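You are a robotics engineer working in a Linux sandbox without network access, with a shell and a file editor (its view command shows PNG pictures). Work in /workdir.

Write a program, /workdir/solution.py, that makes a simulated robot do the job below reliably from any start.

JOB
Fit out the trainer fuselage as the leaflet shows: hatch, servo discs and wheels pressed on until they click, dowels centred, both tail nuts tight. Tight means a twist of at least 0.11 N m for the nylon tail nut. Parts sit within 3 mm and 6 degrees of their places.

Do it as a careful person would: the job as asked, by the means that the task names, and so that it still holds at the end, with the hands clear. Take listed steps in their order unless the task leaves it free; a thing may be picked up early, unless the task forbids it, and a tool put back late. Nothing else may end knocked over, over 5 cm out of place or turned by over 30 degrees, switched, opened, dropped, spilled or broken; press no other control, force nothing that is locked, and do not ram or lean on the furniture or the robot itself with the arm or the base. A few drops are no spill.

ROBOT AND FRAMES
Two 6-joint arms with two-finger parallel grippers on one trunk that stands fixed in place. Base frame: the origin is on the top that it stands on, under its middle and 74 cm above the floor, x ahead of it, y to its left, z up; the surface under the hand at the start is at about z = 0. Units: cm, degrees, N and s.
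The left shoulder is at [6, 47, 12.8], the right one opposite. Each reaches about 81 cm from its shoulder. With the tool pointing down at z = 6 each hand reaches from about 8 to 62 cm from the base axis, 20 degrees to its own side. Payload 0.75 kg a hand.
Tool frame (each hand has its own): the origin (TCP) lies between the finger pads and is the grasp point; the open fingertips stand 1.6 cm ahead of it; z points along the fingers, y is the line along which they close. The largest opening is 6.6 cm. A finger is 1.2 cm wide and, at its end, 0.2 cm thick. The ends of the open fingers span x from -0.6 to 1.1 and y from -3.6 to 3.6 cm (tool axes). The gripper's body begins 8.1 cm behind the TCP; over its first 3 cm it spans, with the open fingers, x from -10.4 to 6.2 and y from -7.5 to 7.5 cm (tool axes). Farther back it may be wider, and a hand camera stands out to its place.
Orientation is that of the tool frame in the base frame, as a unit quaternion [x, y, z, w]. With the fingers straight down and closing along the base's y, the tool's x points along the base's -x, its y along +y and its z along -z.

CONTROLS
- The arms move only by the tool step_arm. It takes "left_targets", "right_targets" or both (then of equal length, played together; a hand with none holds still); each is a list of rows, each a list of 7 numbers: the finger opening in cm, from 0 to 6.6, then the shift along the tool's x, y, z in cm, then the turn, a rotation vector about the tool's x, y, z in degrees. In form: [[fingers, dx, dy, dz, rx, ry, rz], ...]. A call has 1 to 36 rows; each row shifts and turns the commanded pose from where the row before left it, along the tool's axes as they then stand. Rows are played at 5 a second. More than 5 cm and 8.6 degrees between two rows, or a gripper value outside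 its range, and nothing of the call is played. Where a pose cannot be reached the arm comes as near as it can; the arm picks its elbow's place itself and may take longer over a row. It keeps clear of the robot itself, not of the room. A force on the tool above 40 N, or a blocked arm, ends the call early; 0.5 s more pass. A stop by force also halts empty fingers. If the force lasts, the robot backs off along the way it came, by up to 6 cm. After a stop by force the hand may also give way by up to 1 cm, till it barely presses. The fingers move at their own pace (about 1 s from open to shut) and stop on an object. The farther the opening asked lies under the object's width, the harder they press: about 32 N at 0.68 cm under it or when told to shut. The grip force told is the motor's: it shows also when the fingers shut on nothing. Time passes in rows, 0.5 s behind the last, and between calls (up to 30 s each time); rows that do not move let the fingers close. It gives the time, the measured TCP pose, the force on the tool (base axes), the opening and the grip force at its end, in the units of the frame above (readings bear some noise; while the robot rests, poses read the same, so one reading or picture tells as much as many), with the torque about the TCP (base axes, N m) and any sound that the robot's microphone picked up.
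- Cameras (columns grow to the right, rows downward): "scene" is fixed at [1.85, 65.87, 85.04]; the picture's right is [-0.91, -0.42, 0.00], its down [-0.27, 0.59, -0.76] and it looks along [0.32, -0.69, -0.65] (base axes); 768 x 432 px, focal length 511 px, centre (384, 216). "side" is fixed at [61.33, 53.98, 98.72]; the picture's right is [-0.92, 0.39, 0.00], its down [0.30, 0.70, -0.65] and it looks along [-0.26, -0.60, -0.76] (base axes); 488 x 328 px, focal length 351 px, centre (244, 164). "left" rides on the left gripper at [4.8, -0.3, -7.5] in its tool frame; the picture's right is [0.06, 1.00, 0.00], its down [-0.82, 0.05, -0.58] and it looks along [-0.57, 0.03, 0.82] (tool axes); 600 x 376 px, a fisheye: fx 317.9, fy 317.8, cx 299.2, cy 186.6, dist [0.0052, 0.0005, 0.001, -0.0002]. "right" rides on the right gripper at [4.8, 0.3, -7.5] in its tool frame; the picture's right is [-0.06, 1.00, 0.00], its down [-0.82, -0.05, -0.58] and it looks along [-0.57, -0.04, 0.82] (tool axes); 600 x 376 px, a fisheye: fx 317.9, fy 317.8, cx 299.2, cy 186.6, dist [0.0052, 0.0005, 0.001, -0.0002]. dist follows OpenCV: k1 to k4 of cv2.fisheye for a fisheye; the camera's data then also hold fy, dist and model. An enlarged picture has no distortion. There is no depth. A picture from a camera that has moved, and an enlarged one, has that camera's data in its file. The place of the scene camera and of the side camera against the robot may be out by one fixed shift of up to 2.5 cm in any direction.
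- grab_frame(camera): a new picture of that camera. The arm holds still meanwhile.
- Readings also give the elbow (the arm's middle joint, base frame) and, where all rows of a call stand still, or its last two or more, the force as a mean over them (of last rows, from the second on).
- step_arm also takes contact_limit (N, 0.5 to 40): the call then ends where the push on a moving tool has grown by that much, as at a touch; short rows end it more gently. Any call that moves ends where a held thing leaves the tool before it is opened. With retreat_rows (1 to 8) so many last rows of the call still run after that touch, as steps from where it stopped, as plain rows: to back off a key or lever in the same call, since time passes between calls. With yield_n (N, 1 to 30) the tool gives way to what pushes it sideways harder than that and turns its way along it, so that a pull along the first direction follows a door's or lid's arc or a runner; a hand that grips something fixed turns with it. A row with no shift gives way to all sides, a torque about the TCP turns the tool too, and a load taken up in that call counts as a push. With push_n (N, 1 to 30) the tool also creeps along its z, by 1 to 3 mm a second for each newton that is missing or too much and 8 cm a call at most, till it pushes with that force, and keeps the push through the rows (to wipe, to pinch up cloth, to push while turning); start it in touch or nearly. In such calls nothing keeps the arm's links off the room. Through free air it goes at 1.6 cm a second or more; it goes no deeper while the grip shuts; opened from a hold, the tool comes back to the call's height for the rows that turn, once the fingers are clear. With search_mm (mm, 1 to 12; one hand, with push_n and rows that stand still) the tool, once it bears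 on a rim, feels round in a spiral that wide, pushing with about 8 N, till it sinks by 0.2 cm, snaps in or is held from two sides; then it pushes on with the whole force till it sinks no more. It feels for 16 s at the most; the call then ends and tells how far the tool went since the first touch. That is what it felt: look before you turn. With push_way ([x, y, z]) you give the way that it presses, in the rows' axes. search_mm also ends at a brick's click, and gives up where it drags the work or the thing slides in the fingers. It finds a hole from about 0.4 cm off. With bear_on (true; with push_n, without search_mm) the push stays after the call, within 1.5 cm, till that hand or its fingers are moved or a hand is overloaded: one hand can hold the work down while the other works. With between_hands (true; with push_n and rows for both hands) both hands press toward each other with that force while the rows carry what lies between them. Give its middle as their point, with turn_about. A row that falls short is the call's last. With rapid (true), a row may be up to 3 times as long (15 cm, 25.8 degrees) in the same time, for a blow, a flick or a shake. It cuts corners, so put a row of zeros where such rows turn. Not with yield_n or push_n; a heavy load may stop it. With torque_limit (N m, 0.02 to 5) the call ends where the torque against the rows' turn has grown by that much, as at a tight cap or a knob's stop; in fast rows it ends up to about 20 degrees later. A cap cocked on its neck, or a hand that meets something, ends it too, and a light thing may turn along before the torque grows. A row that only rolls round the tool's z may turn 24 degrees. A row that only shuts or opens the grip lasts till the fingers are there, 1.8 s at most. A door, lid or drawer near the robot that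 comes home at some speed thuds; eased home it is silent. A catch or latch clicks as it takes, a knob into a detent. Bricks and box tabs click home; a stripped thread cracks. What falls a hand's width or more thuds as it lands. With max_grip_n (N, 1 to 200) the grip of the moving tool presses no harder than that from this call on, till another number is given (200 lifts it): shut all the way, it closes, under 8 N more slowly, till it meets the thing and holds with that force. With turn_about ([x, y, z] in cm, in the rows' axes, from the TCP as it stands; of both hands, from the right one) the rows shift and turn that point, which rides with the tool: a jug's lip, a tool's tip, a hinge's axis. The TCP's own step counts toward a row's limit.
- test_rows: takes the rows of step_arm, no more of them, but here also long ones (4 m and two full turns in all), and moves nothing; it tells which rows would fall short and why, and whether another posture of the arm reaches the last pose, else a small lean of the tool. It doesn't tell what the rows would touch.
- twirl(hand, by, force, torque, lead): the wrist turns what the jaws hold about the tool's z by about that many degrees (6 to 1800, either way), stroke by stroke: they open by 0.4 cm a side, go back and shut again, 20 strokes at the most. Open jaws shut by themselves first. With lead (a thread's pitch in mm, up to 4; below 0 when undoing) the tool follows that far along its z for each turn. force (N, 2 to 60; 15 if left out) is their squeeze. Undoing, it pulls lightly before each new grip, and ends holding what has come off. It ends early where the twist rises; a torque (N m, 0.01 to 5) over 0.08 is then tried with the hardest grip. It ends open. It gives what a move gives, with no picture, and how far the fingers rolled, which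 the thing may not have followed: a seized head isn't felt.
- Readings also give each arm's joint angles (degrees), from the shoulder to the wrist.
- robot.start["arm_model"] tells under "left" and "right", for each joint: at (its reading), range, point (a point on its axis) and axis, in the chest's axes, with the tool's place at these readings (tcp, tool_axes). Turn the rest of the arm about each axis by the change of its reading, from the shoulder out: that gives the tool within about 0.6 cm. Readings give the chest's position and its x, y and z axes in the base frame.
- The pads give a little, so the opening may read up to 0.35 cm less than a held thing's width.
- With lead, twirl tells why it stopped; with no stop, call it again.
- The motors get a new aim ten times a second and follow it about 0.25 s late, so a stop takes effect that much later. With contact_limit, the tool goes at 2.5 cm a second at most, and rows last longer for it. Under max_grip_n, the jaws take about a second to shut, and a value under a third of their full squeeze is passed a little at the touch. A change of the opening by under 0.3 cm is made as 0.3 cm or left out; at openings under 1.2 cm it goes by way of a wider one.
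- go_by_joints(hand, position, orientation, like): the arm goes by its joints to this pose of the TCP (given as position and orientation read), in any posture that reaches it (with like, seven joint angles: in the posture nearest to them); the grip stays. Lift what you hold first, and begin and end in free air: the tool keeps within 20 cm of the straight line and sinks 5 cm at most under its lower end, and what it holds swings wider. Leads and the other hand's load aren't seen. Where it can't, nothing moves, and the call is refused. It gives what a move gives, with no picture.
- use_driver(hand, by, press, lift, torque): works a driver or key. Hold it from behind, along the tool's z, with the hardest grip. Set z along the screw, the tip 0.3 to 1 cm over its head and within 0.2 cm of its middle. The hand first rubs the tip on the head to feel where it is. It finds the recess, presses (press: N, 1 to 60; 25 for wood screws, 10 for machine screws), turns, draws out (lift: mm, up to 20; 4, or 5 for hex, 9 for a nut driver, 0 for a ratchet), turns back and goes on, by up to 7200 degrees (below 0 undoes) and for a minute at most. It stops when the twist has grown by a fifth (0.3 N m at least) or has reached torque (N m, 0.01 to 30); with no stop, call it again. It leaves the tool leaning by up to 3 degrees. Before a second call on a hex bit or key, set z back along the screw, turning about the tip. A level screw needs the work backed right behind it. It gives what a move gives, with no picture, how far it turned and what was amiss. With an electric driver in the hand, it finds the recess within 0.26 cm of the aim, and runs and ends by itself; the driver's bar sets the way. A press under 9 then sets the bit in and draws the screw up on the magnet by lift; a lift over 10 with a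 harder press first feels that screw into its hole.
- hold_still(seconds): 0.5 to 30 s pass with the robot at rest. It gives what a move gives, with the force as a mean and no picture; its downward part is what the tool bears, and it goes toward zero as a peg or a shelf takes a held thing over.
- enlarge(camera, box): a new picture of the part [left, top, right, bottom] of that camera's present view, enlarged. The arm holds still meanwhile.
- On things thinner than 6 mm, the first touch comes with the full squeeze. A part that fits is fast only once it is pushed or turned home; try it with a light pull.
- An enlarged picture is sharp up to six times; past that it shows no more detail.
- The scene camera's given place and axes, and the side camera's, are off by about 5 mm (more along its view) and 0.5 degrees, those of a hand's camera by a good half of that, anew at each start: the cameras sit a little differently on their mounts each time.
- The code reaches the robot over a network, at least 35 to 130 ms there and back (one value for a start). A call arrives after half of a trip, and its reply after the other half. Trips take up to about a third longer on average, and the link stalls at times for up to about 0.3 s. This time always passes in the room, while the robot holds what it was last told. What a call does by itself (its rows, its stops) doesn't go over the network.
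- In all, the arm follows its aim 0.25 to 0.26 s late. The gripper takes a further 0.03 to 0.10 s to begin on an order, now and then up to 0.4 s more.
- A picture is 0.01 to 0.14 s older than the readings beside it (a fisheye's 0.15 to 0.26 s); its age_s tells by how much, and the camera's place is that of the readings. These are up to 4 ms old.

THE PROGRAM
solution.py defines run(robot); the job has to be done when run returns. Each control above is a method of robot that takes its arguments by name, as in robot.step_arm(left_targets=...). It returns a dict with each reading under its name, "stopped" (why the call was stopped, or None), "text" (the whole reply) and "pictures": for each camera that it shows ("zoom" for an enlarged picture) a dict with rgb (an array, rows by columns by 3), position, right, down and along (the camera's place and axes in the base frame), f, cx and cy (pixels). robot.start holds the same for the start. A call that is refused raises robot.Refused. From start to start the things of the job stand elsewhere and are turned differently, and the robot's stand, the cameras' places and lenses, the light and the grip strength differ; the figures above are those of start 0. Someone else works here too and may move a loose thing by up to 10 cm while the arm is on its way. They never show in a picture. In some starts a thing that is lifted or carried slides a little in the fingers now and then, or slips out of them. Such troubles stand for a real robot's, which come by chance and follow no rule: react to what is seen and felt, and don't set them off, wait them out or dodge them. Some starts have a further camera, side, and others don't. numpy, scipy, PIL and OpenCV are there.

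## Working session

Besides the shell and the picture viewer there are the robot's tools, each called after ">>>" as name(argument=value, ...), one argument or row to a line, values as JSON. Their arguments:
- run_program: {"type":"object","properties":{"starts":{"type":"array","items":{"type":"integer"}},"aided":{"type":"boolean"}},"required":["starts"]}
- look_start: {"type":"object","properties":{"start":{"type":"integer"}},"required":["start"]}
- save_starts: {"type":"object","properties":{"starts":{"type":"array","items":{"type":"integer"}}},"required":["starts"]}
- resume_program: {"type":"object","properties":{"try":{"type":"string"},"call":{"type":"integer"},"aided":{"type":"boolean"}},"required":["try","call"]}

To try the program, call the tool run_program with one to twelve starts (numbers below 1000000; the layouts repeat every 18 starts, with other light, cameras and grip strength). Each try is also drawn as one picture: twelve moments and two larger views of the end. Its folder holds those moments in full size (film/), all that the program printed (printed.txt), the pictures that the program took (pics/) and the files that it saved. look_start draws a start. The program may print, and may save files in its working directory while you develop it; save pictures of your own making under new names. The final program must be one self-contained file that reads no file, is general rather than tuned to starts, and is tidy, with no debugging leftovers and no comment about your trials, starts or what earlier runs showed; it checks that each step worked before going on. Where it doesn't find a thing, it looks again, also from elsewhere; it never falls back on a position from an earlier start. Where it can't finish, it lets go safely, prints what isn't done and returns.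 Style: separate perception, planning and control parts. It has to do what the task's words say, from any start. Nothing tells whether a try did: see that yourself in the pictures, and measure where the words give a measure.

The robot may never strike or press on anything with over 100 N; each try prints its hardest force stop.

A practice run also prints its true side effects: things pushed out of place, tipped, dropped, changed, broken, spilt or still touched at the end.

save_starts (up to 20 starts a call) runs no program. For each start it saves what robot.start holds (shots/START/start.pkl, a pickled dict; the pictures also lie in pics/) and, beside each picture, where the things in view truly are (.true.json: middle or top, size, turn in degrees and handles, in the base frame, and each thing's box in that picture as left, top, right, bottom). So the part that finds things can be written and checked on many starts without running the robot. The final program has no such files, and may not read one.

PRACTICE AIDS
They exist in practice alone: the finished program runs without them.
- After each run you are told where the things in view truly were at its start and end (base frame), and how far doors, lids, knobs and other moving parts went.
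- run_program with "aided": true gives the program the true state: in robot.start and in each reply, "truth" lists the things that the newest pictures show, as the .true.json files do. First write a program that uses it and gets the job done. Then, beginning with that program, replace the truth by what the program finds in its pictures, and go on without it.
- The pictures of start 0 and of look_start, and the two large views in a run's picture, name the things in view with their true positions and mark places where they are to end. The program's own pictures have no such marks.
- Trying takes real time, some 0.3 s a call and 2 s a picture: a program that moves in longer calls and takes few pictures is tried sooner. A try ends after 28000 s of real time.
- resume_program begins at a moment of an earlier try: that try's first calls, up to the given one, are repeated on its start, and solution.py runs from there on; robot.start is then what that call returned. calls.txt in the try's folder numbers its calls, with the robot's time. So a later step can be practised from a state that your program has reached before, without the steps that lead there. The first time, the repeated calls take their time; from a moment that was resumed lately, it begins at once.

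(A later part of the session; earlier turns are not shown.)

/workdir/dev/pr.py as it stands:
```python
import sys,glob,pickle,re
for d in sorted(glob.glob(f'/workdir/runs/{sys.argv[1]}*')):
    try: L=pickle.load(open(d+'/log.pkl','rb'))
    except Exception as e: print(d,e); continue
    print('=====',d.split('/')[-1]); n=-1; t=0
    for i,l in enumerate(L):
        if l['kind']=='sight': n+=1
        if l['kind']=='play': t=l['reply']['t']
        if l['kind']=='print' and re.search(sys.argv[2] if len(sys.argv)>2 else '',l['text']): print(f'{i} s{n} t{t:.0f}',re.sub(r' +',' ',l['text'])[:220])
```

>>> run_program(
  starts=[0,1,2,3,5,6,7,10,11,12,15,17],
)

```text
start 0: the program ran to its end; ended at 194 s after 95 calls; force stops 0; side effects: none; picture: runs/030_start0/film.png
truly, at the start (base frame, cm): fuel tank middle [38.7, 19.0, 1.9], turned -83.0 degrees; receiver pack middle [27.3, -24.6, 1.4], turned -107.0 degrees; radio receiver middle [31.6, -19.0, 0.9], turned -101.0 degrees; tray servo middle [21.3, -30.7, 2.1], turned -113.0 degrees; tray servo middle [24.6, -38.7, 2.1], turned -91.0 degrees; tray servo middle [32.5, -47.5, 2.1], turned -87.0 degrees; wing dowel middle [29.9, -6.2, 1.9], turned -95.0 degrees; wing dowel middle [29.6, -9.4, 1.9], turned -95.0 degrees; tailplane middle [25.3, -65.3, 2.1], turned -100.0 degrees; tail fin middle [61.1, 17.4, 5.6], turned -122.0 degrees; tank hatch middle [30.8, 5.4, 1.1], turned -84.0 degrees; servo disc middle [29.3, -33.5, 0.5], turned -83.0 degrees; servo disc middle [34.6, -33.6, 0.5], turned -89.0 degrees; servo disc middle [30.9, -39.3, 0.5], turned -101.0 degrees; nylon tail nut middle [33.5, -54.9, 0.6], turned -64.0 degrees; nylon tail nut middle [19.2, -47.1, 0.6],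 turned -58.0 degrees
truly, at the end (base frame, cm): fuel tank middle [38.7, 19.0, 1.9], turned -83.0 degrees; receiver pack middle [27.3, -24.6, 1.4], turned -107.0 degrees; radio receiver middle [31.6, -19.0, 0.9], turned -101.0 degrees; tray servo middle [21.3, -30.7, 2.1], turned -113.0 degrees; tray servo middle [24.6, -38.7, 2.1], turned -91.0 degrees; tray servo middle [32.5, -47.5, 2.1], turned -87.0 degrees; wing dowel middle [29.9, -6.2, 1.9], turned -95.0 degrees; wing dowel middle [29.6, -9.4, 1.9], turned -95.0 degrees; tailplane middle [44.1, -52.5, 13.6], turned -90.0 degrees; tail fin middle [59.0, 8.4, 5.6], turned 159.0 degrees; tank hatch middle [30.8, 5.4, 1.1], turned -84.0 degrees; servo disc middle [29.3, -33.5, 0.5], turned -83.0 degrees; servo disc middle [34.6, -33.6, 0.5], turned -89.0 degrees; servo disc middle [30.9, -39.3, 0.5], turned -101.0 degrees; nylon tail nut middle [16.9, -7.0, 0.6], turned 116.0 degrees; nylon tail nut middle [19.2, -47.1, 0.6], turned -58.0 degrees
tailplane done at 40.2 147.1
fin TROUBLE it slipped out of the fingers at [ 15.08 -17.48   7.82] from [ 14.78 -17.33   5.82]
fin TROUBLE it is not where it was at [ 10.92 -20.28   5.68] from [ 10.92 -20.28   5.68]
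fin FAILED no grip reaches both the part and its place
real 382 cpu 60

start 1: the program ran to its end; ended at 791 s after 334 calls; force stops 0; side effects: none; picture: runs/030_start1/film.png
truly, at the start (base frame, cm): fuel tank middle [25.5, 26.7, 1.9], turned -122.0 degrees; receiver pack middle [18.5, -21.0, 1.4], turned -85.0 degrees; radio receiver middle [25.7, -14.0, 0.9], turned -60.0 degrees; tray servo middle [17.4, -25.6, 2.1], turned -89.0 degrees; tray servo middle [17.3, -31.3, 2.1], turned -109.0 degrees; tray servo middle [32.3, -46.6, 2.1], turned -75.0 degrees; wing dowel middle [26.5, -3.6, 1.9], turned -77.0 degrees; wing dowel middle [27.2, -6.8, 1.9], turned -77.0 degrees; tailplane middle [24.1, -63.4, 2.1], turned -84.0 degrees; tail fin middle [57.0, 17.5, 5.6], turned -86.0 degrees; tank hatch middle [22.3, 12.1, 1.1], turned -99.0 degrees; servo disc middle [23.7, -25.6, 0.5], turned -88.0 degrees; servo disc middle [28.6, -30.9, 0.5], turned -103.0 degrees; servo disc middle [28.3, -36.7, 0.5], turned -122.0 degrees; nylon tail nut middle [20.4, -42.1, 0.6], turned -71.0 degrees; nylon tail nut middle [18.0, -53.1, 0.6], turned -68.0 degrees
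truly, at the end (base frame, cm): fuel tank middle [25.5, 26.7, 1.9], turned -122.0 degrees; receiver pack middle [18.5, -21.0, 1.4], turned -85.0 degrees; radio receiver middle [25.7, -14.0, 0.9], turned -60.0 degrees; tray servo middle [17.4, -25.6, 2.1], turned -89.0 degrees; tray servo middle [17.3, -31.3, 2.1], turned -109.0 degrees; tray servo middle [32.3, -46.6, 2.1], turned -75.0 degrees; wing dowel middle [26.5, -3.6, 1.9], turned -77.0 degrees; wing dowel middle [27.2, -6.8, 1.9], turned -77.0 degrees; tailplane middle [39.0, -47.6, 13.6], turned -89.0 degrees; tail fin middle [38.9, -48.0, 19.5], turned -90.0 degrees; tank hatch middle [22.3, 12.1, 1.1], turned -99.0 degrees; servo disc middle [23.7, -25.6, 0.5], turned -88.0 degrees; servo disc middle [28.6, -30.9, 0.5], turned -103.0 degrees; servo disc middle [28.3, -36.7, 0.5], turned -122.0 degrees; nylon tail nut middle [35.7, -47.8, 14.8], turned -24.0 degrees; nylon tail nut middle [42.3, -47.8, 14.8], turned -80.0 degrees
dragged to [-70.87  15.35   1.8 ] 14.99 due [-70.31  14.93   1.82] 13.02
dragged to [-69.79  15.83   1.71] 20.17 due [-70.09  15.62   1.76] 22.48
tailplane done at 41.4 157.5
fin TROUBLE it is not where it was at [ 10.05 -17.95   5.54] from [ 10.05 -17.95   5.54]
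fin TROUBLE it slipped out of the fingers at [ 17.78 -23.32   8.88] from [ 17.2  -23.25   5.62]
fin TROUBLE it slipped out of the fingers at [ 16.05 -23.03   7.52] from [ 15.78 -23.16   5.47]
fin done at 257.8 289.7
left tail nut strokes done, seen 0.88 [ 0.08 -0.02  0.14]
left tail nut done at 257.8 532.5
right tail nut strokes done, seen 0.93 [ 0.02 -0.02 -0.16]
right tail nut done at 257.8 786.0
real 1128 cpu 75

start 2: the program ran to its end; ended at 284 s after 154 calls; force stops 0; side effects: none; picture: runs/030_start2/film.png
truly, at the start (base frame, cm): fuel tank middle [33.4, 33.2, 1.9], turned -94.0 degrees; receiver pack middle [21.8, -8.0, 1.4], turned -72.0 degrees; radio receiver middle [29.2, -11.6, 0.9], turned -88.0 degrees; tray servo middle [21.1, -15.1, 2.1], turned -91.0 degrees; tray servo middle [26.7, -32.4, 2.1], turned -85.0 degrees; tray servo middle [21.8, -19.6, 2.1], turned -68.0 degrees; wing dowel middle [24.8, 5.2, 1.9], turned -111.0 degrees; wing dowel middle [23.6, 2.2, 1.9], turned -111.0 degrees; tailplane middle [33.6, -52.2, 2.1], turned -93.0 degrees; tail fin middle [49.5, 24.4, 5.6], turned -80.0 degrees; tank hatch middle [19.3, 16.2, 1.1], turned -106.0 degrees; servo disc middle [30.0, -16.5, 0.5], turned -72.0 degrees; servo disc middle [29.3, -20.9, 0.5], turned -91.0 degrees; servo disc middle [33.7, -31.0, 0.5], turned -97.0 degrees; nylon tail nut middle [15.6, -21.7, 0.6], turned -109.0 degrees; nylon tail nut middle [12.3, -26.0, 0.6], turned -55.0 degrees
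truly, at the end (base frame, cm): fuel tank middle [33.4, 33.2, 1.9], turned -94.0 degrees; receiver pack middle [21.8, -8.0, 1.4], turned -72.0 degrees; radio receiver middle [29.2, -11.6, 0.9], turned -88.0 degrees; tray servo middle [21.1, -15.1, 2.1], turned -91.0 degrees; tray servo middle [26.7, -32.4, 2.1], turned -85.0 degrees; tray servo middle [21.8, -19.6, 2.1], turned -68.0 degrees; wing dowel middle [24.8, 5.2, 1.9], turned -111.0 degrees; wing dowel middle [23.6, 2.2, 1.9], turned -111.0 degrees; tailplane middle [39.0, -37.7, 13.6], turned -90.0 degrees; tail fin middle [49.5, 24.4, 5.6], turned -80.0 degrees; tank hatch middle [19.3, 16.2, 1.1], turned -106.0 degrees; servo disc middle [30.0, -16.5, 0.5], turned -72.0 degrees; servo disc middle [29.3, -20.9, 0.5], turned -91.0 degrees; servo disc middle [33.7, -31.0, 0.5], turned -97.0 degrees; nylon tail nut middle [15.6, -21.7, 0.6], turned -109.0 degrees; nylon tail nut middle [12.3, -26.0, 0.6], turned -55.0 degrees
right wheel done at 143.3 94.8
left wheel done at 220.8 94.8
dragged to [-70.41   4.79   1.81] -16.58 due [-69.1    5.36   1.79] -11.14
tailplane done at 233.4 279.9
real 507 cpu 64

start 3: the program ran to its end; ended at 779 s after 282 calls; force stops 0; side effects: none; picture: runs/030_start3/film.png
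truly, at the start (base frame, cm): fuel tank middle [21.5, 33.7, 1.9], turned -82.0 degrees; receiver pack middle [22.4, -8.5, 1.4], turned -89.0 degrees; radio receiver middle [29.1, -11.8, 0.9], turned -85.0 degrees; tray servo middle [15.3, -11.1, 2.1], turned -92.0 degrees; tray servo middle [19.1, -23.2, 2.1], turned -103.0 degrees; tray servo middle [21.7, -18.5, 2.1], turned -90.0 degrees; wing dowel middle [22.6, 2.3, 1.9], turned -86.0 degrees; wing dowel middle [22.9, -0.9, 1.9], turned -86.0 degrees; tailplane middle [46.7, -48.3, 2.1], turned -86.0 degrees; tail fin middle [38.2, 37.1, 5.6], turned -56.0 degrees; tank hatch middle [27.6, 16.2, 1.1], turned -91.0 degrees; servo disc middle [21.9, -13.0, 0.5], turned -96.0 degrees; servo disc middle [28.9, -17.7, 0.5], turned -86.0 degrees; servo disc middle [28.6, -29.7, 0.5], turned -107.0 degrees; nylon tail nut middle [8.7, -23.3, 0.6], turned -93.0 degrees; nylon tail nut middle [14.5, -37.9, 0.6], turned -118.0 degrees
truly, at the end (base frame, cm): fuel tank middle [21.5, 33.7, 1.9], turned -82.0 degrees; receiver pack middle [22.4, -8.5, 1.4], turned -89.0 degrees; radio receiver middle [29.1, -11.8, 0.9], turned -85.0 degrees; tray servo middle [15.3, -11.1, 2.1], turned -92.0 degrees; tray servo middle [19.1, -23.2, 2.1], turned -103.0 degrees; tray servo middle [21.7, -18.5, 2.1], turned -90.0 degrees; wing dowel middle [22.6, 2.3, 1.9], turned -86.0 degrees; wing dowel middle [22.9, -0.9, 1.9], turned -86.0 degrees; tailplane middle [39.1, -37.6, 13.6], turned -90.0 degrees; tail fin middle [39.0, -38.0, 19.5], turned -89.0 degrees; tank hatch middle [27.6, 16.2, 1.1], turned -91.0 degrees; servo disc middle [21.9, -13.0, 0.5], turned -96.0 degrees; servo disc middle [28.9, -17.7, 0.5], turned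 -86.0 degrees; servo disc middle [28.6, -29.7, 0.5], turned -107.0 degrees; nylon tail nut middle [35.7, -37.8, 14.8], turned 16.0 degrees; nylon tail nut middle [42.3, -37.8, 14.8], turned 149.0 degrees
tailplane done at 45.1 120.6
fin done at 160.2 197.2
left tail nut strokes done, seen 0.87 [ 0.11 -0.02  0.11]
left tail nut done at 160.2 469.4
right tail nut strokes done, seen 0.92 [ 0.06 -0.05 -0.12]
right tail nut done at 160.2 773.6
real 1202 cpu 57

start 5: the program ran to its end; ended at 286 s after 194 calls; force stops 0; side effects: none; picture: runs/030_start5/film.png
truly, at the start (base frame, cm): fuel tank middle [33.4, 28.2, 1.9], turned -104.0 degrees; receiver pack middle [23.6, -14.4, 1.4], turned -74.0 degrees; radio receiver middle [32.0, -6.6, 0.9], turned -90.0 degrees; tray servo middle [26.2, -22.4, 2.1], turned -62.0 degrees; tray servo middle [25.2, -28.9, 2.1], turned -89.0 degrees; tray servo middle [34.9, -39.5, 2.1], turned -116.0 degrees; wing dowel middle [32.4, 0.5, 1.9], turned -90.0 degrees; wing dowel middle [32.5, -2.7, 1.9], turned -90.0 degrees; tailplane middle [28.6, -52.2, 2.1], turned -88.0 degrees; tail fin middle [57.8, 25.6, 5.6], turned -93.0 degrees; tank hatch middle [31.0, 12.9, 1.1], turned -103.0 degrees; servo disc middle [32.7, -19.7, 0.5], turned -78.0 degrees; servo disc middle [34.8, -24.4, 0.5], turned -100.0 degrees; servo disc middle [33.1, -34.3, 0.5], turned -89.0 degrees; nylon tail nut middle [18.8, -34.2, 0.6], turned -85.0 degrees; nylon tail nut middle [22.9, -37.5, 0.6], turned -80.0 degrees
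truly, at the end (base frame, cm): fuel tank middle [33.4, 28.2, 1.9], turned -104.0 degrees; receiver pack middle [23.6, -14.4, 1.4], turned -74.0 degrees; radio receiver middle [32.0, -6.6, 0.9], turned -90.0 degrees; tray servo middle [26.2, -22.4, 2.1], turned -62.0 degrees; tray servo middle [25.2, -28.9, 2.1], turned -89.0 degrees; tray servo middle [34.9, -39.5, 2.1], turned -116.0 degrees; wing dowel middle [32.4, 0.5, 1.9], turned -90.0 degrees; wing dowel middle [32.5, -2.7, 1.9], turned -90.0 degrees; tailplane middle [28.6, -52.2, 2.1], turned -88.0 degrees; tail fin middle [57.8, 25.6, 5.6], turned -93.0 degrees; tank hatch middle [31.0, 12.9, 1.1], turned -103.0 degrees; servo disc middle [32.7, -19.7, 0.5], turned -78.0 degrees; servo disc middle [34.8, -24.4, 0.5], turned -100.0 degrees; servo disc middle [33.1, -34.3, 0.5], turned -89.0 degrees; nylon tail nut middle [18.8, -34.2, 0.6], turned -85.0 degrees; nylon tail nut middle [22.9, -37.5, 0.6], turned -80.0 degrees
right wheel done at 232.7 86.7
left wheel done at 279.8 86.7
real 548 cpu 63

start 6: the program ran to its end; ended at 419 s after 235 calls; force stops 0; side effects: none; picture: runs/030_start6/film.png
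truly, at the start (base frame, cm): fuel tank middle [32.0, 37.6, 1.9], turned -78.0 degrees; receiver pack middle [17.4, -8.9, 1.4], turned -101.0 degrees; radio receiver middle [27.6, -7.3, 0.9], turned -89.0 degrees; tray servo middle [17.9, -14.4, 2.1], turned -104.0 degrees; tray servo middle [21.2, -22.6, 2.1], turned -60.0 degrees; tray servo middle [32.6, -36.6, 2.1], turned -114.0 degrees; wing dowel middle [24.4, 3.7, 1.9], turned -111.0 degrees; wing dowel middle [23.3, 0.7, 1.9], turned -111.0 degrees; tailplane middle [33.8, -53.5, 2.1], turned -96.0 degrees; tail fin middle [53.6, 25.9, 5.6], turned -53.0 degrees; tank hatch middle [20.4, 15.3, 1.1], turned -107.0 degrees; servo disc middle [27.0, -14.3, 0.5], turned -83.0 degrees; servo disc middle [28.9, -22.4, 0.5], turned -95.0 degrees; servo disc middle [28.3, -27.5, 0.5], turned -74.0 degrees; nylon tail nut middle [21.8, -32.2, 0.6], turned -119.0 degrees; nylon tail nut middle [25.7, -42.2, 0.6], turned -99.0 degrees
truly, at the end (base frame, cm): fuel tank middle [32.0, 37.6, 1.9], turned -78.0 degrees; receiver pack middle [17.4, -8.9, 1.4], turned -101.0 degrees; radio receiver middle [27.6, -7.3, 0.9], turned -89.0 degrees; tray servo middle [17.9, -14.4, 2.1], turned -104.0 degrees; tray servo middle [21.2, -22.6, 2.1], turned -60.0 degrees; tray servo middle [32.6, -36.6, 2.1], turned -114.0 degrees; wing dowel middle [24.4, 3.7, 1.9], turned -111.0 degrees; wing dowel middle [23.3, 0.7, 1.9], turned -111.0 degrees; tailplane middle [39.0, -37.7, 13.6], turned -90.0 degrees; tail fin middle [39.0, -38.1, 19.5], turned -90.0 degrees; tank hatch middle [20.4, 15.3, 1.1], turned -107.0 degrees; servo disc middle [27.0, -14.3, 0.5], turned -83.0 degrees; servo disc middle [28.9, -22.4, 0.5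], turned -95.0 degrees; servo disc middle [28.3, -27.5, 0.5], turned -74.0 degrees; nylon tail nut middle [10.5, -13.7, 0.6], turned 163.0 degrees; nylon tail nut middle [14.4, 4.9, 0.6], turned -146.0 degrees
dragged to [-69.75   5.27   1.85] -3.43 due [-70.48   5.12   1.79] -13.97
dragged to [-70.13   4.6    1.87] -16.83 due [-68.93   5.15   1.88] -11.07
tailplane done at 45.0 227.7
fin done at 281.7 318.7
right wheel done at 412.3 325.4
real 678 cpu 76

start 7: the program ran to its end; ended at 307 s after 180 calls; force stops 0; side effects: none; picture: runs/030_start7/film.png
truly, at the start (base frame, cm): fuel tank middle [32.1, 28.3, 1.9], turned -109.0 degrees; receiver pack middle [20.7, -13.3, 1.4], turned -118.0 degrees; radio receiver middle [28.6, -15.2, 0.9], turned -88.0 degrees; tray servo middle [18.6, -22.6, 2.1], turned -99.0 degrees; tray servo middle [17.9, -27.1, 2.1], turned -90.0 degrees; tray servo middle [27.6, -39.4, 2.1], turned -87.0 degrees; wing dowel middle [25.6, -2.3, 1.9], turned -99.0 degrees; wing dowel middle [25.1, -5.5, 1.9], turned -99.0 degrees; tailplane middle [41.1, -54.2, 2.1], turned -111.0 degrees; tail fin middle [51.9, 17.9, 5.6], turned -76.0 degrees; tank hatch middle [26.4, 8.6, 1.1], turned -104.0 degrees; servo disc middle [30.4, -22.0, 0.5], turned -95.0 degrees; servo disc middle [24.7, -26.0, 0.5], turned -99.0 degrees; servo disc middle [23.3, -33.7, 0.5], turned -86.0 degrees; nylon tail nut middle [16.2, -32.6, 0.6], turned -115.0 degrees; nylon tail nut middle [22.0, -44.0, 0.6], turned -122.0 degrees
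truly, at the end (base frame, cm): fuel tank middle [32.1, 28.3, 1.9], turned -109.0 degrees; receiver pack middle [20.7, -13.3, 1.4], turned -118.0 degrees; radio receiver middle [28.6, -15.2, 0.9], turned -88.0 degrees; tray servo middle [18.6, -22.6, 2.1], turned -99.0 degrees; tray servo middle [17.9, -27.1, 2.1], turned -90.0 degrees; tray servo middle [27.6, -39.4, 2.1], turned -87.0 degrees; wing dowel middle [39.1, -25.1, 12.0], turned -90.0 degrees; wing dowel middle [39.0, -0.9, 12.0], turned -90.0 degrees; tailplane middle [41.1, -54.2, 2.1], turned -111.0 degrees; tail fin middle [51.9, 17.9, 5.6], turned -76.0 degrees; tank hatch middle [26.4, 8.6, 1.1], turned -104.0 degrees; servo disc middle [30.4, -22.0, 0.5], turned -95.0 degrees; servo disc middle [24.7, -26.0, 0.5], turned -99.0 degrees; servo disc middle [23.3, -33.7, 0.5], turned -86.0 degrees; nylon tail nut middle [16.2, -32.6, 0.6], turned -115.0 degrees; nylon tail nut middle [22.0, -44.0, 0.6], turned -122.0 degrees
front dowel NOT SEATED
front dowel done at 39.9 140.1
rear dowel done at 39.9 177.1
right wheel done at 245.7 182.6
left wheel done at 295.7 182.6
real 519 cpu 58

start 10: the program ran to its end; ended at 338 s after 222 calls; force stops 0; side effects: none; picture: runs/030_start10/film.png
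truly, at the start (base frame, cm): fuel tank middle [32.1, 26.6, 1.9], turned -93.0 degrees; receiver pack middle [25.4, -16.3, 1.4], turned -86.0 degrees; radio receiver middle [34.1, -13.4, 0.9], turned -77.0 degrees; tray servo middle [27.8, -22.0, 2.1], turned -99.0 degrees; tray servo middle [20.5, -23.0, 2.1], turned -57.0 degrees; tray servo middle [26.1, -32.1, 2.1], turned -87.0 degrees; wing dowel middle [28.7, 0.6, 1.9], turned -66.0 degrees; wing dowel middle [30.0, -2.4, 1.9], turned -66.0 degrees; tailplane middle [47.3, -52.2, 2.1], turned -96.0 degrees; tail fin middle [44.0, 24.2, 5.6], turned -115.0 degrees; tank hatch middle [29.4, 12.8, 1.1], turned -99.0 degrees; servo disc middle [35.3, -21.9, 0.5], turned -85.0 degrees; servo disc middle [33.8, -27.6, 0.5], turned -73.0 degrees; servo disc middle [34.2, -38.2, 0.5], turned -104.0 degrees; nylon tail nut middle [24.8, -37.5, 0.6], turned -99.0 degrees; nylon tail nut middle [20.4, -45.7, 0.6], turned -69.0 degrees
truly, at the end (base frame, cm): fuel tank middle [32.1, 26.6, 1.9], turned -93.0 degrees; receiver pack middle [25.4, -16.3, 1.4], turned -86.0 degrees; radio receiver middle [34.1, -13.4, 0.9], turned -77.0 degrees; tray servo middle [27.8, -22.0, 2.1], turned -99.0 degrees; tray servo middle [20.5, -23.0, 2.1], turned -57.0 degrees; tray servo middle [26.1, -32.1, 2.1], turned -87.0 degrees; wing dowel middle [44.0, -25.1, 12.0], turned -90.0 degrees; wing dowel middle [44.0, -0.9, 12.0], turned -90.0 degrees; tailplane middle [47.3, -52.2, 2.1], turned -96.0 degrees; tail fin middle [44.0, 24.2, 5.6], turned -115.0 degrees; tank hatch middle [29.4, 12.8, 1.1], turned -99.0 degrees; servo disc middle [35.3, -21.9, 0.5], turned -85.0 degrees; servo disc middle [33.8, -27.6, 0.5], turned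 -73.0 degrees; servo disc middle [34.2, -38.2, 0.5], turned -104.0 degrees; nylon tail nut middle [24.8, -37.5, 0.6], turned -99.0 degrees; nylon tail nut middle [20.4, -45.7, 0.6], turned -69.0 degrees
front dowel NOT SEATED
front dowel done at 40.9 149.7
rear dowel NOT SEATED
rear dowel done at 40.9 199.6
right wheel done at 272.9 205.2
left wheel done at 331.2 205.2
real 573 cpu 59

start 11: the program ran to its end; ended at 739 s after 280 calls; force stops 0; side effects: none; picture: runs/030_start11/film.png
truly, at the start (base frame, cm): fuel tank middle [39.0, 22.7, 1.9], turned -89.0 degrees; receiver pack middle [21.3, -16.3, 1.4], turned -87.0 degrees; radio receiver middle [33.4, -10.7, 0.9], turned -75.0 degrees; tray servo middle [21.2, -22.2, 2.1], turned -92.0 degrees; tray servo middle [20.8, -28.2, 2.1], turned -94.0 degrees; tray servo middle [21.7, -34.1, 2.1], turned -72.0 degrees; wing dowel middle [27.7, -2.6, 1.9], turned -83.0 degrees; wing dowel middle [28.1, -5.8, 1.9], turned -83.0 degrees; tailplane middle [41.2, -48.6, 2.1], turned -114.0 degrees; tail fin middle [54.2, 22.3, 5.6], turned -88.0 degrees; tank hatch middle [19.1, 12.0, 1.1], turned -77.0 degrees; servo disc middle [29.0, -17.5, 0.5], turned -111.0 degrees; servo disc middle [28.3, -25.8, 0.5], turned -104.0 degrees; servo disc middle [27.5, -31.6, 0.5], turned -104.0 degrees; nylon tail nut middle [35.2, -30.9, 0.6], turned -113.0 degrees; nylon tail nut middle [19.4, -41.2, 0.6], turned -58.0 degrees
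truly, at the end (base frame, cm): fuel tank middle [39.0, 22.7, 1.9], turned -89.0 degrees; receiver pack middle [21.3, -16.3, 1.4], turned -87.0 degrees; radio receiver middle [33.4, -10.7, 0.9], turned -75.0 degrees; tray servo middle [21.2, -22.2, 2.1], turned -92.0 degrees; tray servo middle [20.8, -28.2, 2.1], turned -94.0 degrees; tray servo middle [21.7, -34.1, 2.1], turned -72.0 degrees; wing dowel middle [27.7, -2.6, 1.9], turned -83.0 degrees; wing dowel middle [28.1, -5.8, 1.9], turned -83.0 degrees; tailplane middle [44.0, -42.5, 13.6], turned -90.0 degrees; tail fin middle [43.9, -43.0, 19.5], turned -90.0 degrees; tank hatch middle [19.1, 12.0, 1.1], turned -77.0 degrees; servo disc middle [29.0, -17.5, 0.5], turned -111.0 degrees; servo disc middle [28.3, -25.8, 0.5], turned -104.0 degrees; servo disc middle [27.5, -31.6, 0.5], turned -104.0 degrees; nylon tail nut middle [40.7, -42.8, 14.8], turned -135.0 degrees; nylon tail nut middle [47.3, -42.8, 14.8], turned -152.0 degrees
tailplane done at 38.7 113.6
fin done at 154.7 187.1
left tail nut strokes done, seen 0.87 [ 0.09 -0.11  0.05]
left tail nut done at 154.7 435.6
right tail nut strokes done, seen 0.96 [ 0.03 -0.06 -0.27]
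right tail nut done at 154.7 733.0
real 1057 cpu 56

start 12: the program ran to its end; ended at 345 s after 227 calls; force stops 0; side effects: none; picture: runs/030_start12/film.png
truly, at the start (base frame, cm): fuel tank middle [34.3, 29.7, 1.9], turned -101.0 degrees; receiver pack middle [25.4, -14.2, 1.4], turned -89.0 degrees; radio receiver middle [33.0, -16.0, 0.9], turned -74.0 degrees; tray servo middle [24.6, -19.6, 2.1], turned -100.0 degrees; tray servo middle [26.0, -25.7, 2.1], turned -68.0 degrees; tray servo middle [35.2, -40.7, 2.1], turned -55.0 degrees; wing dowel middle [30.1, 2.4, 1.9], turned -77.0 degrees; wing dowel middle [30.8, -0.7, 1.9], turned -77.0 degrees; tailplane middle [45.8, -49.9, 2.1], turned -93.0 degrees; tail fin middle [55.1, 26.8, 5.6], turned -91.0 degrees; tank hatch middle [17.1, 4.7, 1.1], turned -92.0 degrees; servo disc middle [34.5, -22.5, 0.5], turned -88.0 degrees; servo disc middle [33.5, -27.1, 0.5], turned -90.0 degrees; servo disc middle [26.6, -31.9, 0.5], turned -77.0 degrees; nylon tail nut middle [24.0, -38.5, 0.6], turned -99.0 degrees; nylon tail nut middle [21.8, -48.3, 0.6], turned -80.0 degrees
truly, at the end (base frame, cm): fuel tank middle [34.3, 29.7, 1.9], turned -101.0 degrees; receiver pack middle [25.4, -14.2, 1.4], turned -89.0 degrees; radio receiver middle [33.0, -16.0, 0.9], turned -74.0 degrees; tray servo middle [24.6, -19.6, 2.1], turned -100.0 degrees; tray servo middle [26.0, -25.7, 2.1], turned -68.0 degrees; tray servo middle [35.2, -40.7, 2.1], turned -55.0 degrees; wing dowel middle [43.9, -0.9, 12.0], turned -90.0 degrees; wing dowel middle [43.9, -25.1, 12.0], turned -90.0 degrees; tailplane middle [45.8, -49.9, 2.1], turned -93.0 degrees; tail fin middle [55.1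, 26.8, 5.6], turned -91.0 degrees; tank hatch middle [17.1, 4.7, 1.1], turned -92.0 degrees; servo disc middle [34.5, -22.5, 0.5], turned -88.0 degrees; servo disc middle [33.5, -27.1, 0.5], turned -90.0 degrees; servo disc middle [26.6, -31.9, 0.5], turned -77.0 degrees; nylon tail nut middle [24.0, -38.5, 0.6], turned -99.0 degrees; nylon tail nut middle [21.8, -48.3, 0.6], turned -80.0 degrees
front dowel NOT SEATED
front dowel NOT SEATED
front dowel done at 44.3 159.2
rear dowel NOT SEATED
rear dowel done at 44.3 207.4
right wheel done at 279.3 212.4
left wheel done at 334.1 212.4
real 578 cpu 56

start 15: the program ran to its end; ended at 328 s after 199 calls; force stops 0; side effects: none; picture: runs/030_start15/film.png
truly, at the start (base frame, cm): fuel tank middle [30.1, 28.6, 1.9], turned -99.0 degrees; receiver pack middle [21.4, -13.8, 1.4], turned -76.0 degrees; radio receiver middle [32.5, -11.8, 0.9], turned -65.0 degrees; tray servo middle [22.1, -18.9, 2.1], turned -85.0 degrees; tray servo middle [19.4, -24.8, 2.1], turned -81.0 degrees; tray servo middle [35.4, -38.1, 2.1], turned -113.0 degrees; wing dowel middle [30.5, 2.4, 1.9], turned -111.0 degrees; wing dowel middle [29.4, -0.5, 1.9], turned -111.0 degrees; tailplane middle [46.6, -52.1, 2.1], turned -60.0 degrees; tail fin middle [61.0, 23.8, 5.6], turned -84.0 degrees; tank hatch middle [24.9, 14.0, 1.1], turned -83.0 degrees; servo disc middle [31.8, -20.8, 0.5], turned -103.0 degrees; servo disc middle [32.6, -27.1, 0.5], turned -97.0 degrees; servo disc middle [25.7, -32.2, 0.5], turned -86.0 degrees; nylon tail nut middle [28.6, -36.6, 0.6], turned -80.0 degrees; nylon tail nut middle [25.4, -42.0, 0.6], turned -93.0 degrees
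truly, at the end (base frame, cm): fuel tank middle [30.1, 28.6, 1.9], turned -99.0 degrees; receiver pack middle [21.4, -13.8, 1.4], turned -76.0 degrees; radio receiver middle [32.5, -11.8, 0.9], turned -65.0 degrees; tray servo middle [22.1, -18.9, 2.1], turned -85.0 degrees; tray servo middle [19.4, -24.8, 2.1], turned -81.0 degrees; tray servo middle [35.4, -38.1, 2.1], turned -113.0 degrees; wing dowel middle [44.0, -25.1, 12.0], turned -90.0 degrees; wing dowel middle [44.1, -0.9, 12.0], turned -90.0 degrees; tailplane middle [46.6, -52.1, 2.1], turned -60.0 degrees; tail fin middle [61.0, 23.8, 5.6], turned -84.0 degrees; tank hatch middle [24.9, 14.0, 1.1], turned -83.0 degrees; servo disc middle [31.8, -20.8, 0.5], turned -103.0 degrees; servo disc middle [32.6, -27.1, 0.5], turned -97.0 degrees; servo disc middle [25.7, -32.2, 0.5], turned -86.0 degrees; nylon tail nut middle [28.6, -36.6, 0.6], turned -80.0 degrees; nylon tail nut middle [25.4, -42.0, 0.6], turned -93.0 degrees
front dowel done at 38.5 121.8
rear dowel NOT SEATED
rear dowel done at 38.5 191.8
right wheel done at 264.2 196.9
left wheel done at 321.4 196.9
real 563 cpu 58

start 17: the program ran to its end; ended at 338 s after 220 calls; force stops 0; side effects: none; picture: runs/030_start17/film.png
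truly, at the start (base frame, cm): fuel tank middle [35.6, 25.6, 1.9], turned -85.0 degrees; receiver pack middle [24.8, -15.0, 1.4], turned -83.0 degrees; radio receiver middle [33.8, -9.1, 0.9], turned -91.0 degrees; tray servo middle [23.5, -21.4, 2.1], turned -90.0 degrees; tray servo middle [26.2, -26.1, 2.1], turned -67.0 degrees; tray servo middle [15.4, -23.9, 2.1], turned -75.0 degrees; wing dowel middle [26.5, -0.7, 1.9], turned -96.0 degrees; wing dowel middle [26.1, -3.8, 1.9], turned -96.0 degrees; tailplane middle [46.4, -51.3, 2.1], turned -111.0 degrees; tail fin middle [57.8, 21.6, 5.6], turned -69.0 degrees; tank hatch middle [22.6, 12.3, 1.1], turned -89.0 degrees; servo disc middle [34.8, -19.8, 0.5], turned -92.0 degrees; servo disc middle [34.2, -25.3, 0.5], turned -114.0 degrees; servo disc middle [24.3, -31.1, 0.5], turned -106.0 degrees; nylon tail nut middle [30.2, -46.5, 0.6], turned -70.0 degrees; nylon tail nut middle [24.6, -37.9, 0.6], turned -91.0 degrees
truly, at the end (base frame, cm): fuel tank middle [35.6, 25.6, 1.9], turned -85.0 degrees; receiver pack middle [24.8, -15.0, 1.4], turned -83.0 degrees; radio receiver middle [33.8, -9.1, 0.9], turned -91.0 degrees; tray servo middle [23.5, -21.4, 2.1], turned -90.0 degrees; tray servo middle [26.2, -26.1, 2.1], turned -67.0 degrees; tray servo middle [15.4, -23.9, 2.1], turned -75.0 degrees; wing dowel middle [44.0, -25.1, 12.0], turned -90.0 degrees; wing dowel middle [44.0, -0.9, 12.0], turned -90.0 degrees; tailplane middle [46.4, -51.3, 2.1], turned -111.0 degrees; tail fin middle [57.8, 21.6, 5.6], turned -69.0 degrees; tank hatch middle [22.6, 12.3, 1.1], turned -89.0 degrees; servo disc middle [34.8, -19.8, 0.5], turned -92.0 degrees; servo disc middle [34.2, -25.3, 0.5], turned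 -114.0 degrees; servo disc middle [24.3, -31.1, 0.5], turned -106.0 degrees; nylon tail nut middle [30.2, -46.5, 0.6], turned -70.0 degrees; nylon tail nut middle [24.6, -37.9, 0.6], turned -91.0 degrees
front dowel NOT SEATED
front dowel done at 42.2 146.7
rear dowel NOT SEATED
rear dowel done at 42.2 221.2
right wheel done at 280.8 226.3
left wheel done at 331.0 226.3
real 576 cpu 57
```

```bash
cd /workdir; python dev/pr.py 030_start0 '' | sed -n '/tailplane done/,$p' | head -20;  python dev/pr.py 030_start1/ '' | sed -n '/tailplane done/,/fin done/p' | head -50
```

```text
134 s21 t147 tailplane done at 40.2 147.1
152 s22 t168 fin grip miss [ 0.07 -0.39 0.54] width -0.32 tilt 30.89 left 31.3
154 s22 t169 fin TROUBLE it slipped out of the fingers at [ 15.08 -17.48 7.82] from [ 14.78 -17.33 5.82]
164 s24 t183 fin TROUBLE it is not where it was at [ 10.92 -20.28 5.68] from [ 10.92 -20.28 5.68]
168 s25 t185 fin FAILED no grip reaches both the part and its place
170 s25 t194 real 382 cpu 60
```

View /workdir/runs/030_start0/film.png

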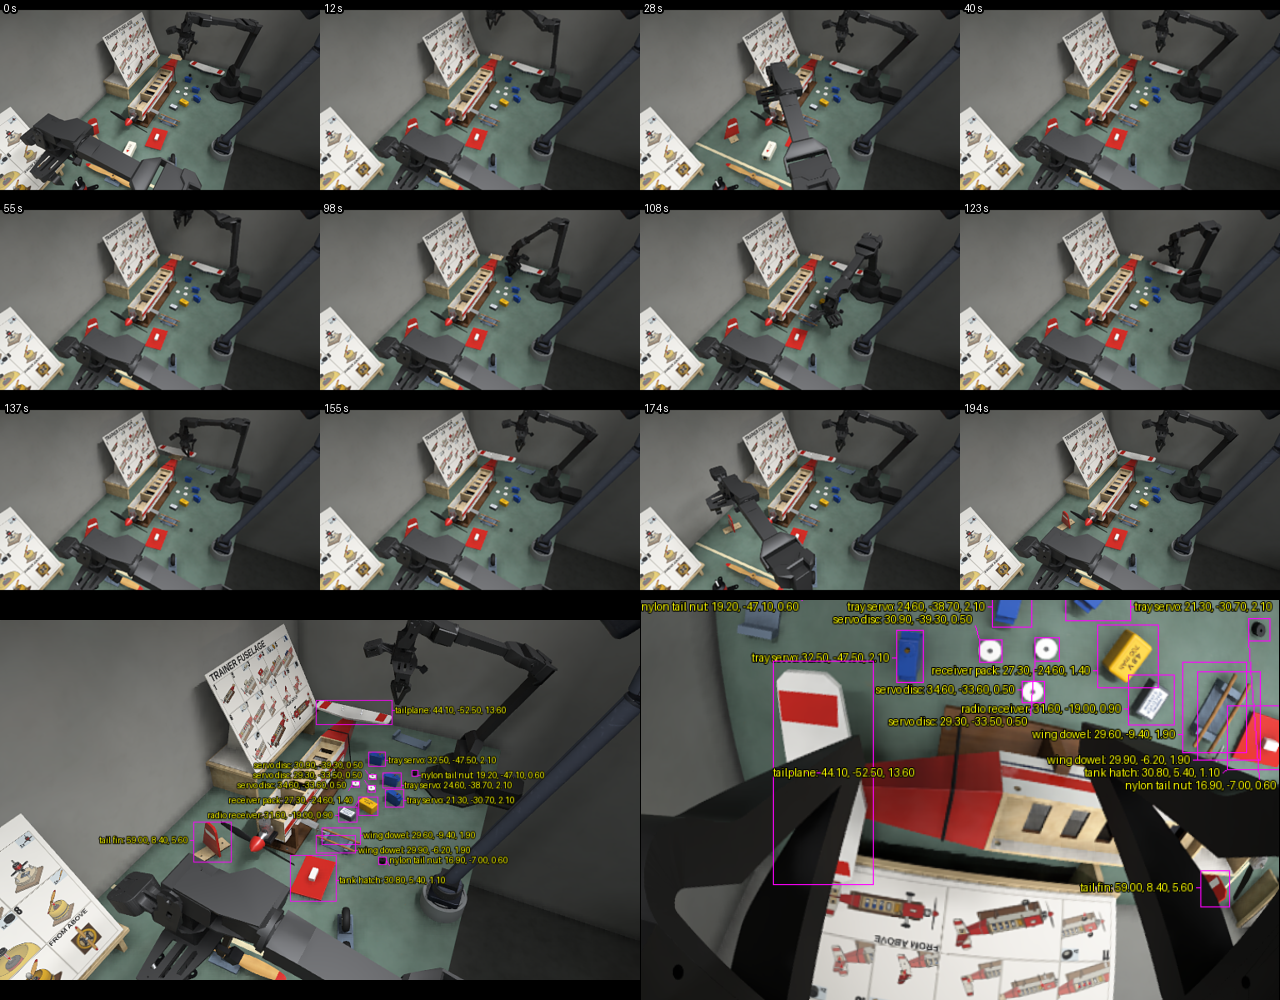

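```bash
cd /workdir; python dev/show.py 030_start0 135 169 | grep -v homed | cut -c1-230; python dev/pr.py '030_start1' '' | awk '/=====/{p=($2=="030_start1")} p' | sed -n '/tailplane done/,/fin done/p' | head -50
```

```text
135 == fin call 74
136 t155.5 r go/travel/follow n14  tip [-44.29  17.12  28.06] lag [-0.25  0.85 -0.27 -0.18  0.29  0.14] +-++++ F [ 4.1 -0.6  2.5] o6.6  
137 t160.5 l go/travel/follow n22  tip [ 14.6  -14.31  13.06] lag [ 0.36  0.5   0.97 -0.08  0.19  0.07] -+---+ F [-6.6  3.2 -2. ] o6.6  
139   fit s22 fin q0.92 n640 s1.4 d [-0.02 -0.13  0.12] [-0.14  0.14  0.15]
140 t161.4 send cmd [-28.28  31.42  64.77] aim [-28.62  31.91  65.9 ] err [-0.17 -0.08  0.06  0.36  0.1  -0.25] ++---+ bias [0. 0. 0.] tip [ 14.77 -14.78  12.49]
142 t162.2 send cmd [-29.12  32.46  64.19] aim [-28.9   32.91  65.37] err [ 0.05  0.14 -0.36  0.3   0.2  -0.23] -+-+-- bias [-0.12 -0.06  0.05] tip [ 14.53 -15.21  11.92]
144 t162.9 send cmd [-29.49  33.17  64.06] aim [-29.22  33.77  64.88] err [ 0.09 -0.26  0.11 -0.43 -0.58  0.17] -+-+-- bias [-0.07  0.09 -0.31] tip [ 13.99 -15.33  11.66]
146 t164.3 l take/stroke/follow n4  tip [ 13.74 -15.77   9.65] lag [ 0.47  0.35  1.4  -0.4   0.04  0.22] -+-+-- F [-6.4  3.1  0.4] o6.6  
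147 t165.1 send cmd [-29.59  36.63  61.92] aim [-29.26  37.06  62.81] err [ 0.13 -0.02  0.35 -0.5   0.02  0.3 ] -+-+-- bias [-0.01 -0.09 -0.24] tip [ 13.58 -16.03   9.2 ]
149 t165.9 send cmd [-29.69  37.64  61.01] aim [-29.28  38.07  62.11] err [ 0.04  0.05  0.01 -0.18  0.12  0.33] -+-+-- bias [ 0.07 -0.1  -0.03] tip [ 13.35 -16.39   8.79]
151 t167.6 l take/grasp/set_fingers n1  tip [ 13.41 -16.83   9.41] lag [0.46 0.42 0.33 0.48 0.15 0.01] -+-+-- F [-3.   2.7  5.2] o4.58  
152 >> fin grip miss [ 0.07 -0.39  0.54] width -0.32 tilt 30.89 left 31.3
153 t168.6 l carry_out/trace/follow n5  tip [ 13.42 -16.82  11.38] lag [ 0.36  2.31  3.48  0.   -2.78  0.23] ---++- F [ 0.8 -1.1  0.4] o0.6 stopped in row 3 (left hand): the held thing left the tool; the commanded pose is now the 
154 >> fin TROUBLE it slipped out of the fingers at [ 15.08 -17.48   7.82] from [ 14.78 -17.33   5.82]
155 t169.4 send cmd [-29.69  35.41  57.56] aim [-29.28  37.42  58.67] err [-0.04 -0.   -0.04  0.12  0.18 -0.09] ---++- bias [ 0.07 -0.1  -0.03] tip [ 13.44 -16.77  11.37]
156 t170.4 l recover/let_go/set_fingers n1  tip [ 13.43 -16.78  11.45] lag [ 0.36  1.93  1.11 -0.07 -0.06  0.11] ---++- F [ 1.5 -0.6 -2.7] o1.88  
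157 t172.0 l back_off/trace/follow n5  tip [ 14.48 -14.95  14.62] lag [ 0.36  2.03  0.45 -0.01 -0.24  0.09] --+++- F [ 8.3 -5.   0.4] o1.88  
158 t174.4 l go/travel/follow n9  tip [19.98 -8.01 27.08] lag [-0.46  1.6   0.45  0.06 -0.04  0.3 ] +-+++- F [ 7.2 -3.9  2.3] o6.55  
160   fit s23 fuselage q0.78 n153 s1.4 d [-0.06 -0.04  0.07] [-0.14  0.08  0.13]
161 t182.8 l go/travel/follow n10  tip [ 13.62 -15.55  12.89] lag [ 0.28  0.51  1.08  0.22  0.45 -0.51] -+---+ F [-7.6  4.5 -2. ] o2.25  
163   fit s24 fin q0.02 n471 s0.9 d [-0.32 -0.   -0.02] [-0.05 -0.04  0.87]
164 >> fin TROUBLE it is not where it was at [ 10.92 -20.28   5.68] from [ 10.92 -20.28   5.68]
165 t185.1 l go/travel/follow n8  tip [ 15.97 -11.09  27.21] lag [ 0.19  2.3   0.26 -0.12  0.45  0.37] ---++- F [ 1.1 -0.5 -2.3] o6.58  
167   fit s25 fuselage q0.67 n161 s1.2 d [ 0.07 -0.01  0.07] [-0.07  0.01 -0.06]
168 >> fin FAILED no grip reaches both the part and its place
130 s20 t158 tailplane done at 41.4 157.5
136 s21 t168 fin TROUBLE it is not where it was at [ 10.05 -17.95 5.54] from [ 10.05 -17.95 5.54]
155 s23 t185 fin grip miss [ 0.46 -0.43 0.59] width -0.29 tilt 23.24 left 32.9
157 s23 t187 fin TROUBLE it slipped out of the fingers at [ 17.78 -23.32 8.88] from [ 17.2 -23.25 5.62]
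179 s25 t211 fin grip miss [ 0.19 -0.4 0.6 ] width -0.33 tilt 31.08 left 32.6
181 s25 t212 fin TROUBLE it slipped out of the fingers at [ 16.05 -23.03 7.52] from [ 15.78 -23.16 5.47]
202 s27 t234 fin grip miss [ 0. -0.06 0.09] width -0.11 tilt 22.19 left 32.8
206 s28 t236 held 0.91 [-0.01 -0.02 0.13 -0.55 -0.56 0.13]
210 s29 t243 held 0.93 [-0. 0. 0.01 -0.04 -0. -0.04]
217 s30 t243 held 0.92 [ 0.01 -0. -0.01 0.06 0.1 0.01]
221 s30 t243 spot try 0 miss [-0.17 -0.13 0.28]
222 s30 t243 spot short 0.28 
228 s31 t250 spot seen 0.87 short, aside 0.33 0.3 angle 0.52
245 s32 t270 fin grip miss [-0.03 0.01 -0.11] width -0.13 tilt 7.64 right 33.5
249 s33 t272 held 0.88 [-0.01 -0. 0.09 0.14 -0.1 0.12]
253 s34 t279 held 0.86 [ 0.01 -0. 0. -0.02 0.08 0.06]
261 s35 t279 held 0.84 [-0.01 0.01 -0. -0.05 -0.04 -0.04]
265 s35 t279 fin try 0 miss [ 0.06 0.08 -0.19]
270 s36 t279 held 0.83 [-0. -0. -0. -0. -0.01 -0.01]
273 s36 t286 fin short 0.13 
279 s37 t290 fin seen 0.79 short, aside 0.17 0.05 angle 0.2
280 s37 t290 fin done at 257.8 289.7
```

```bash
cd /workdir; python dev/show.py 030_start0 p 22 23 24 25
```

```text
(no output)
```

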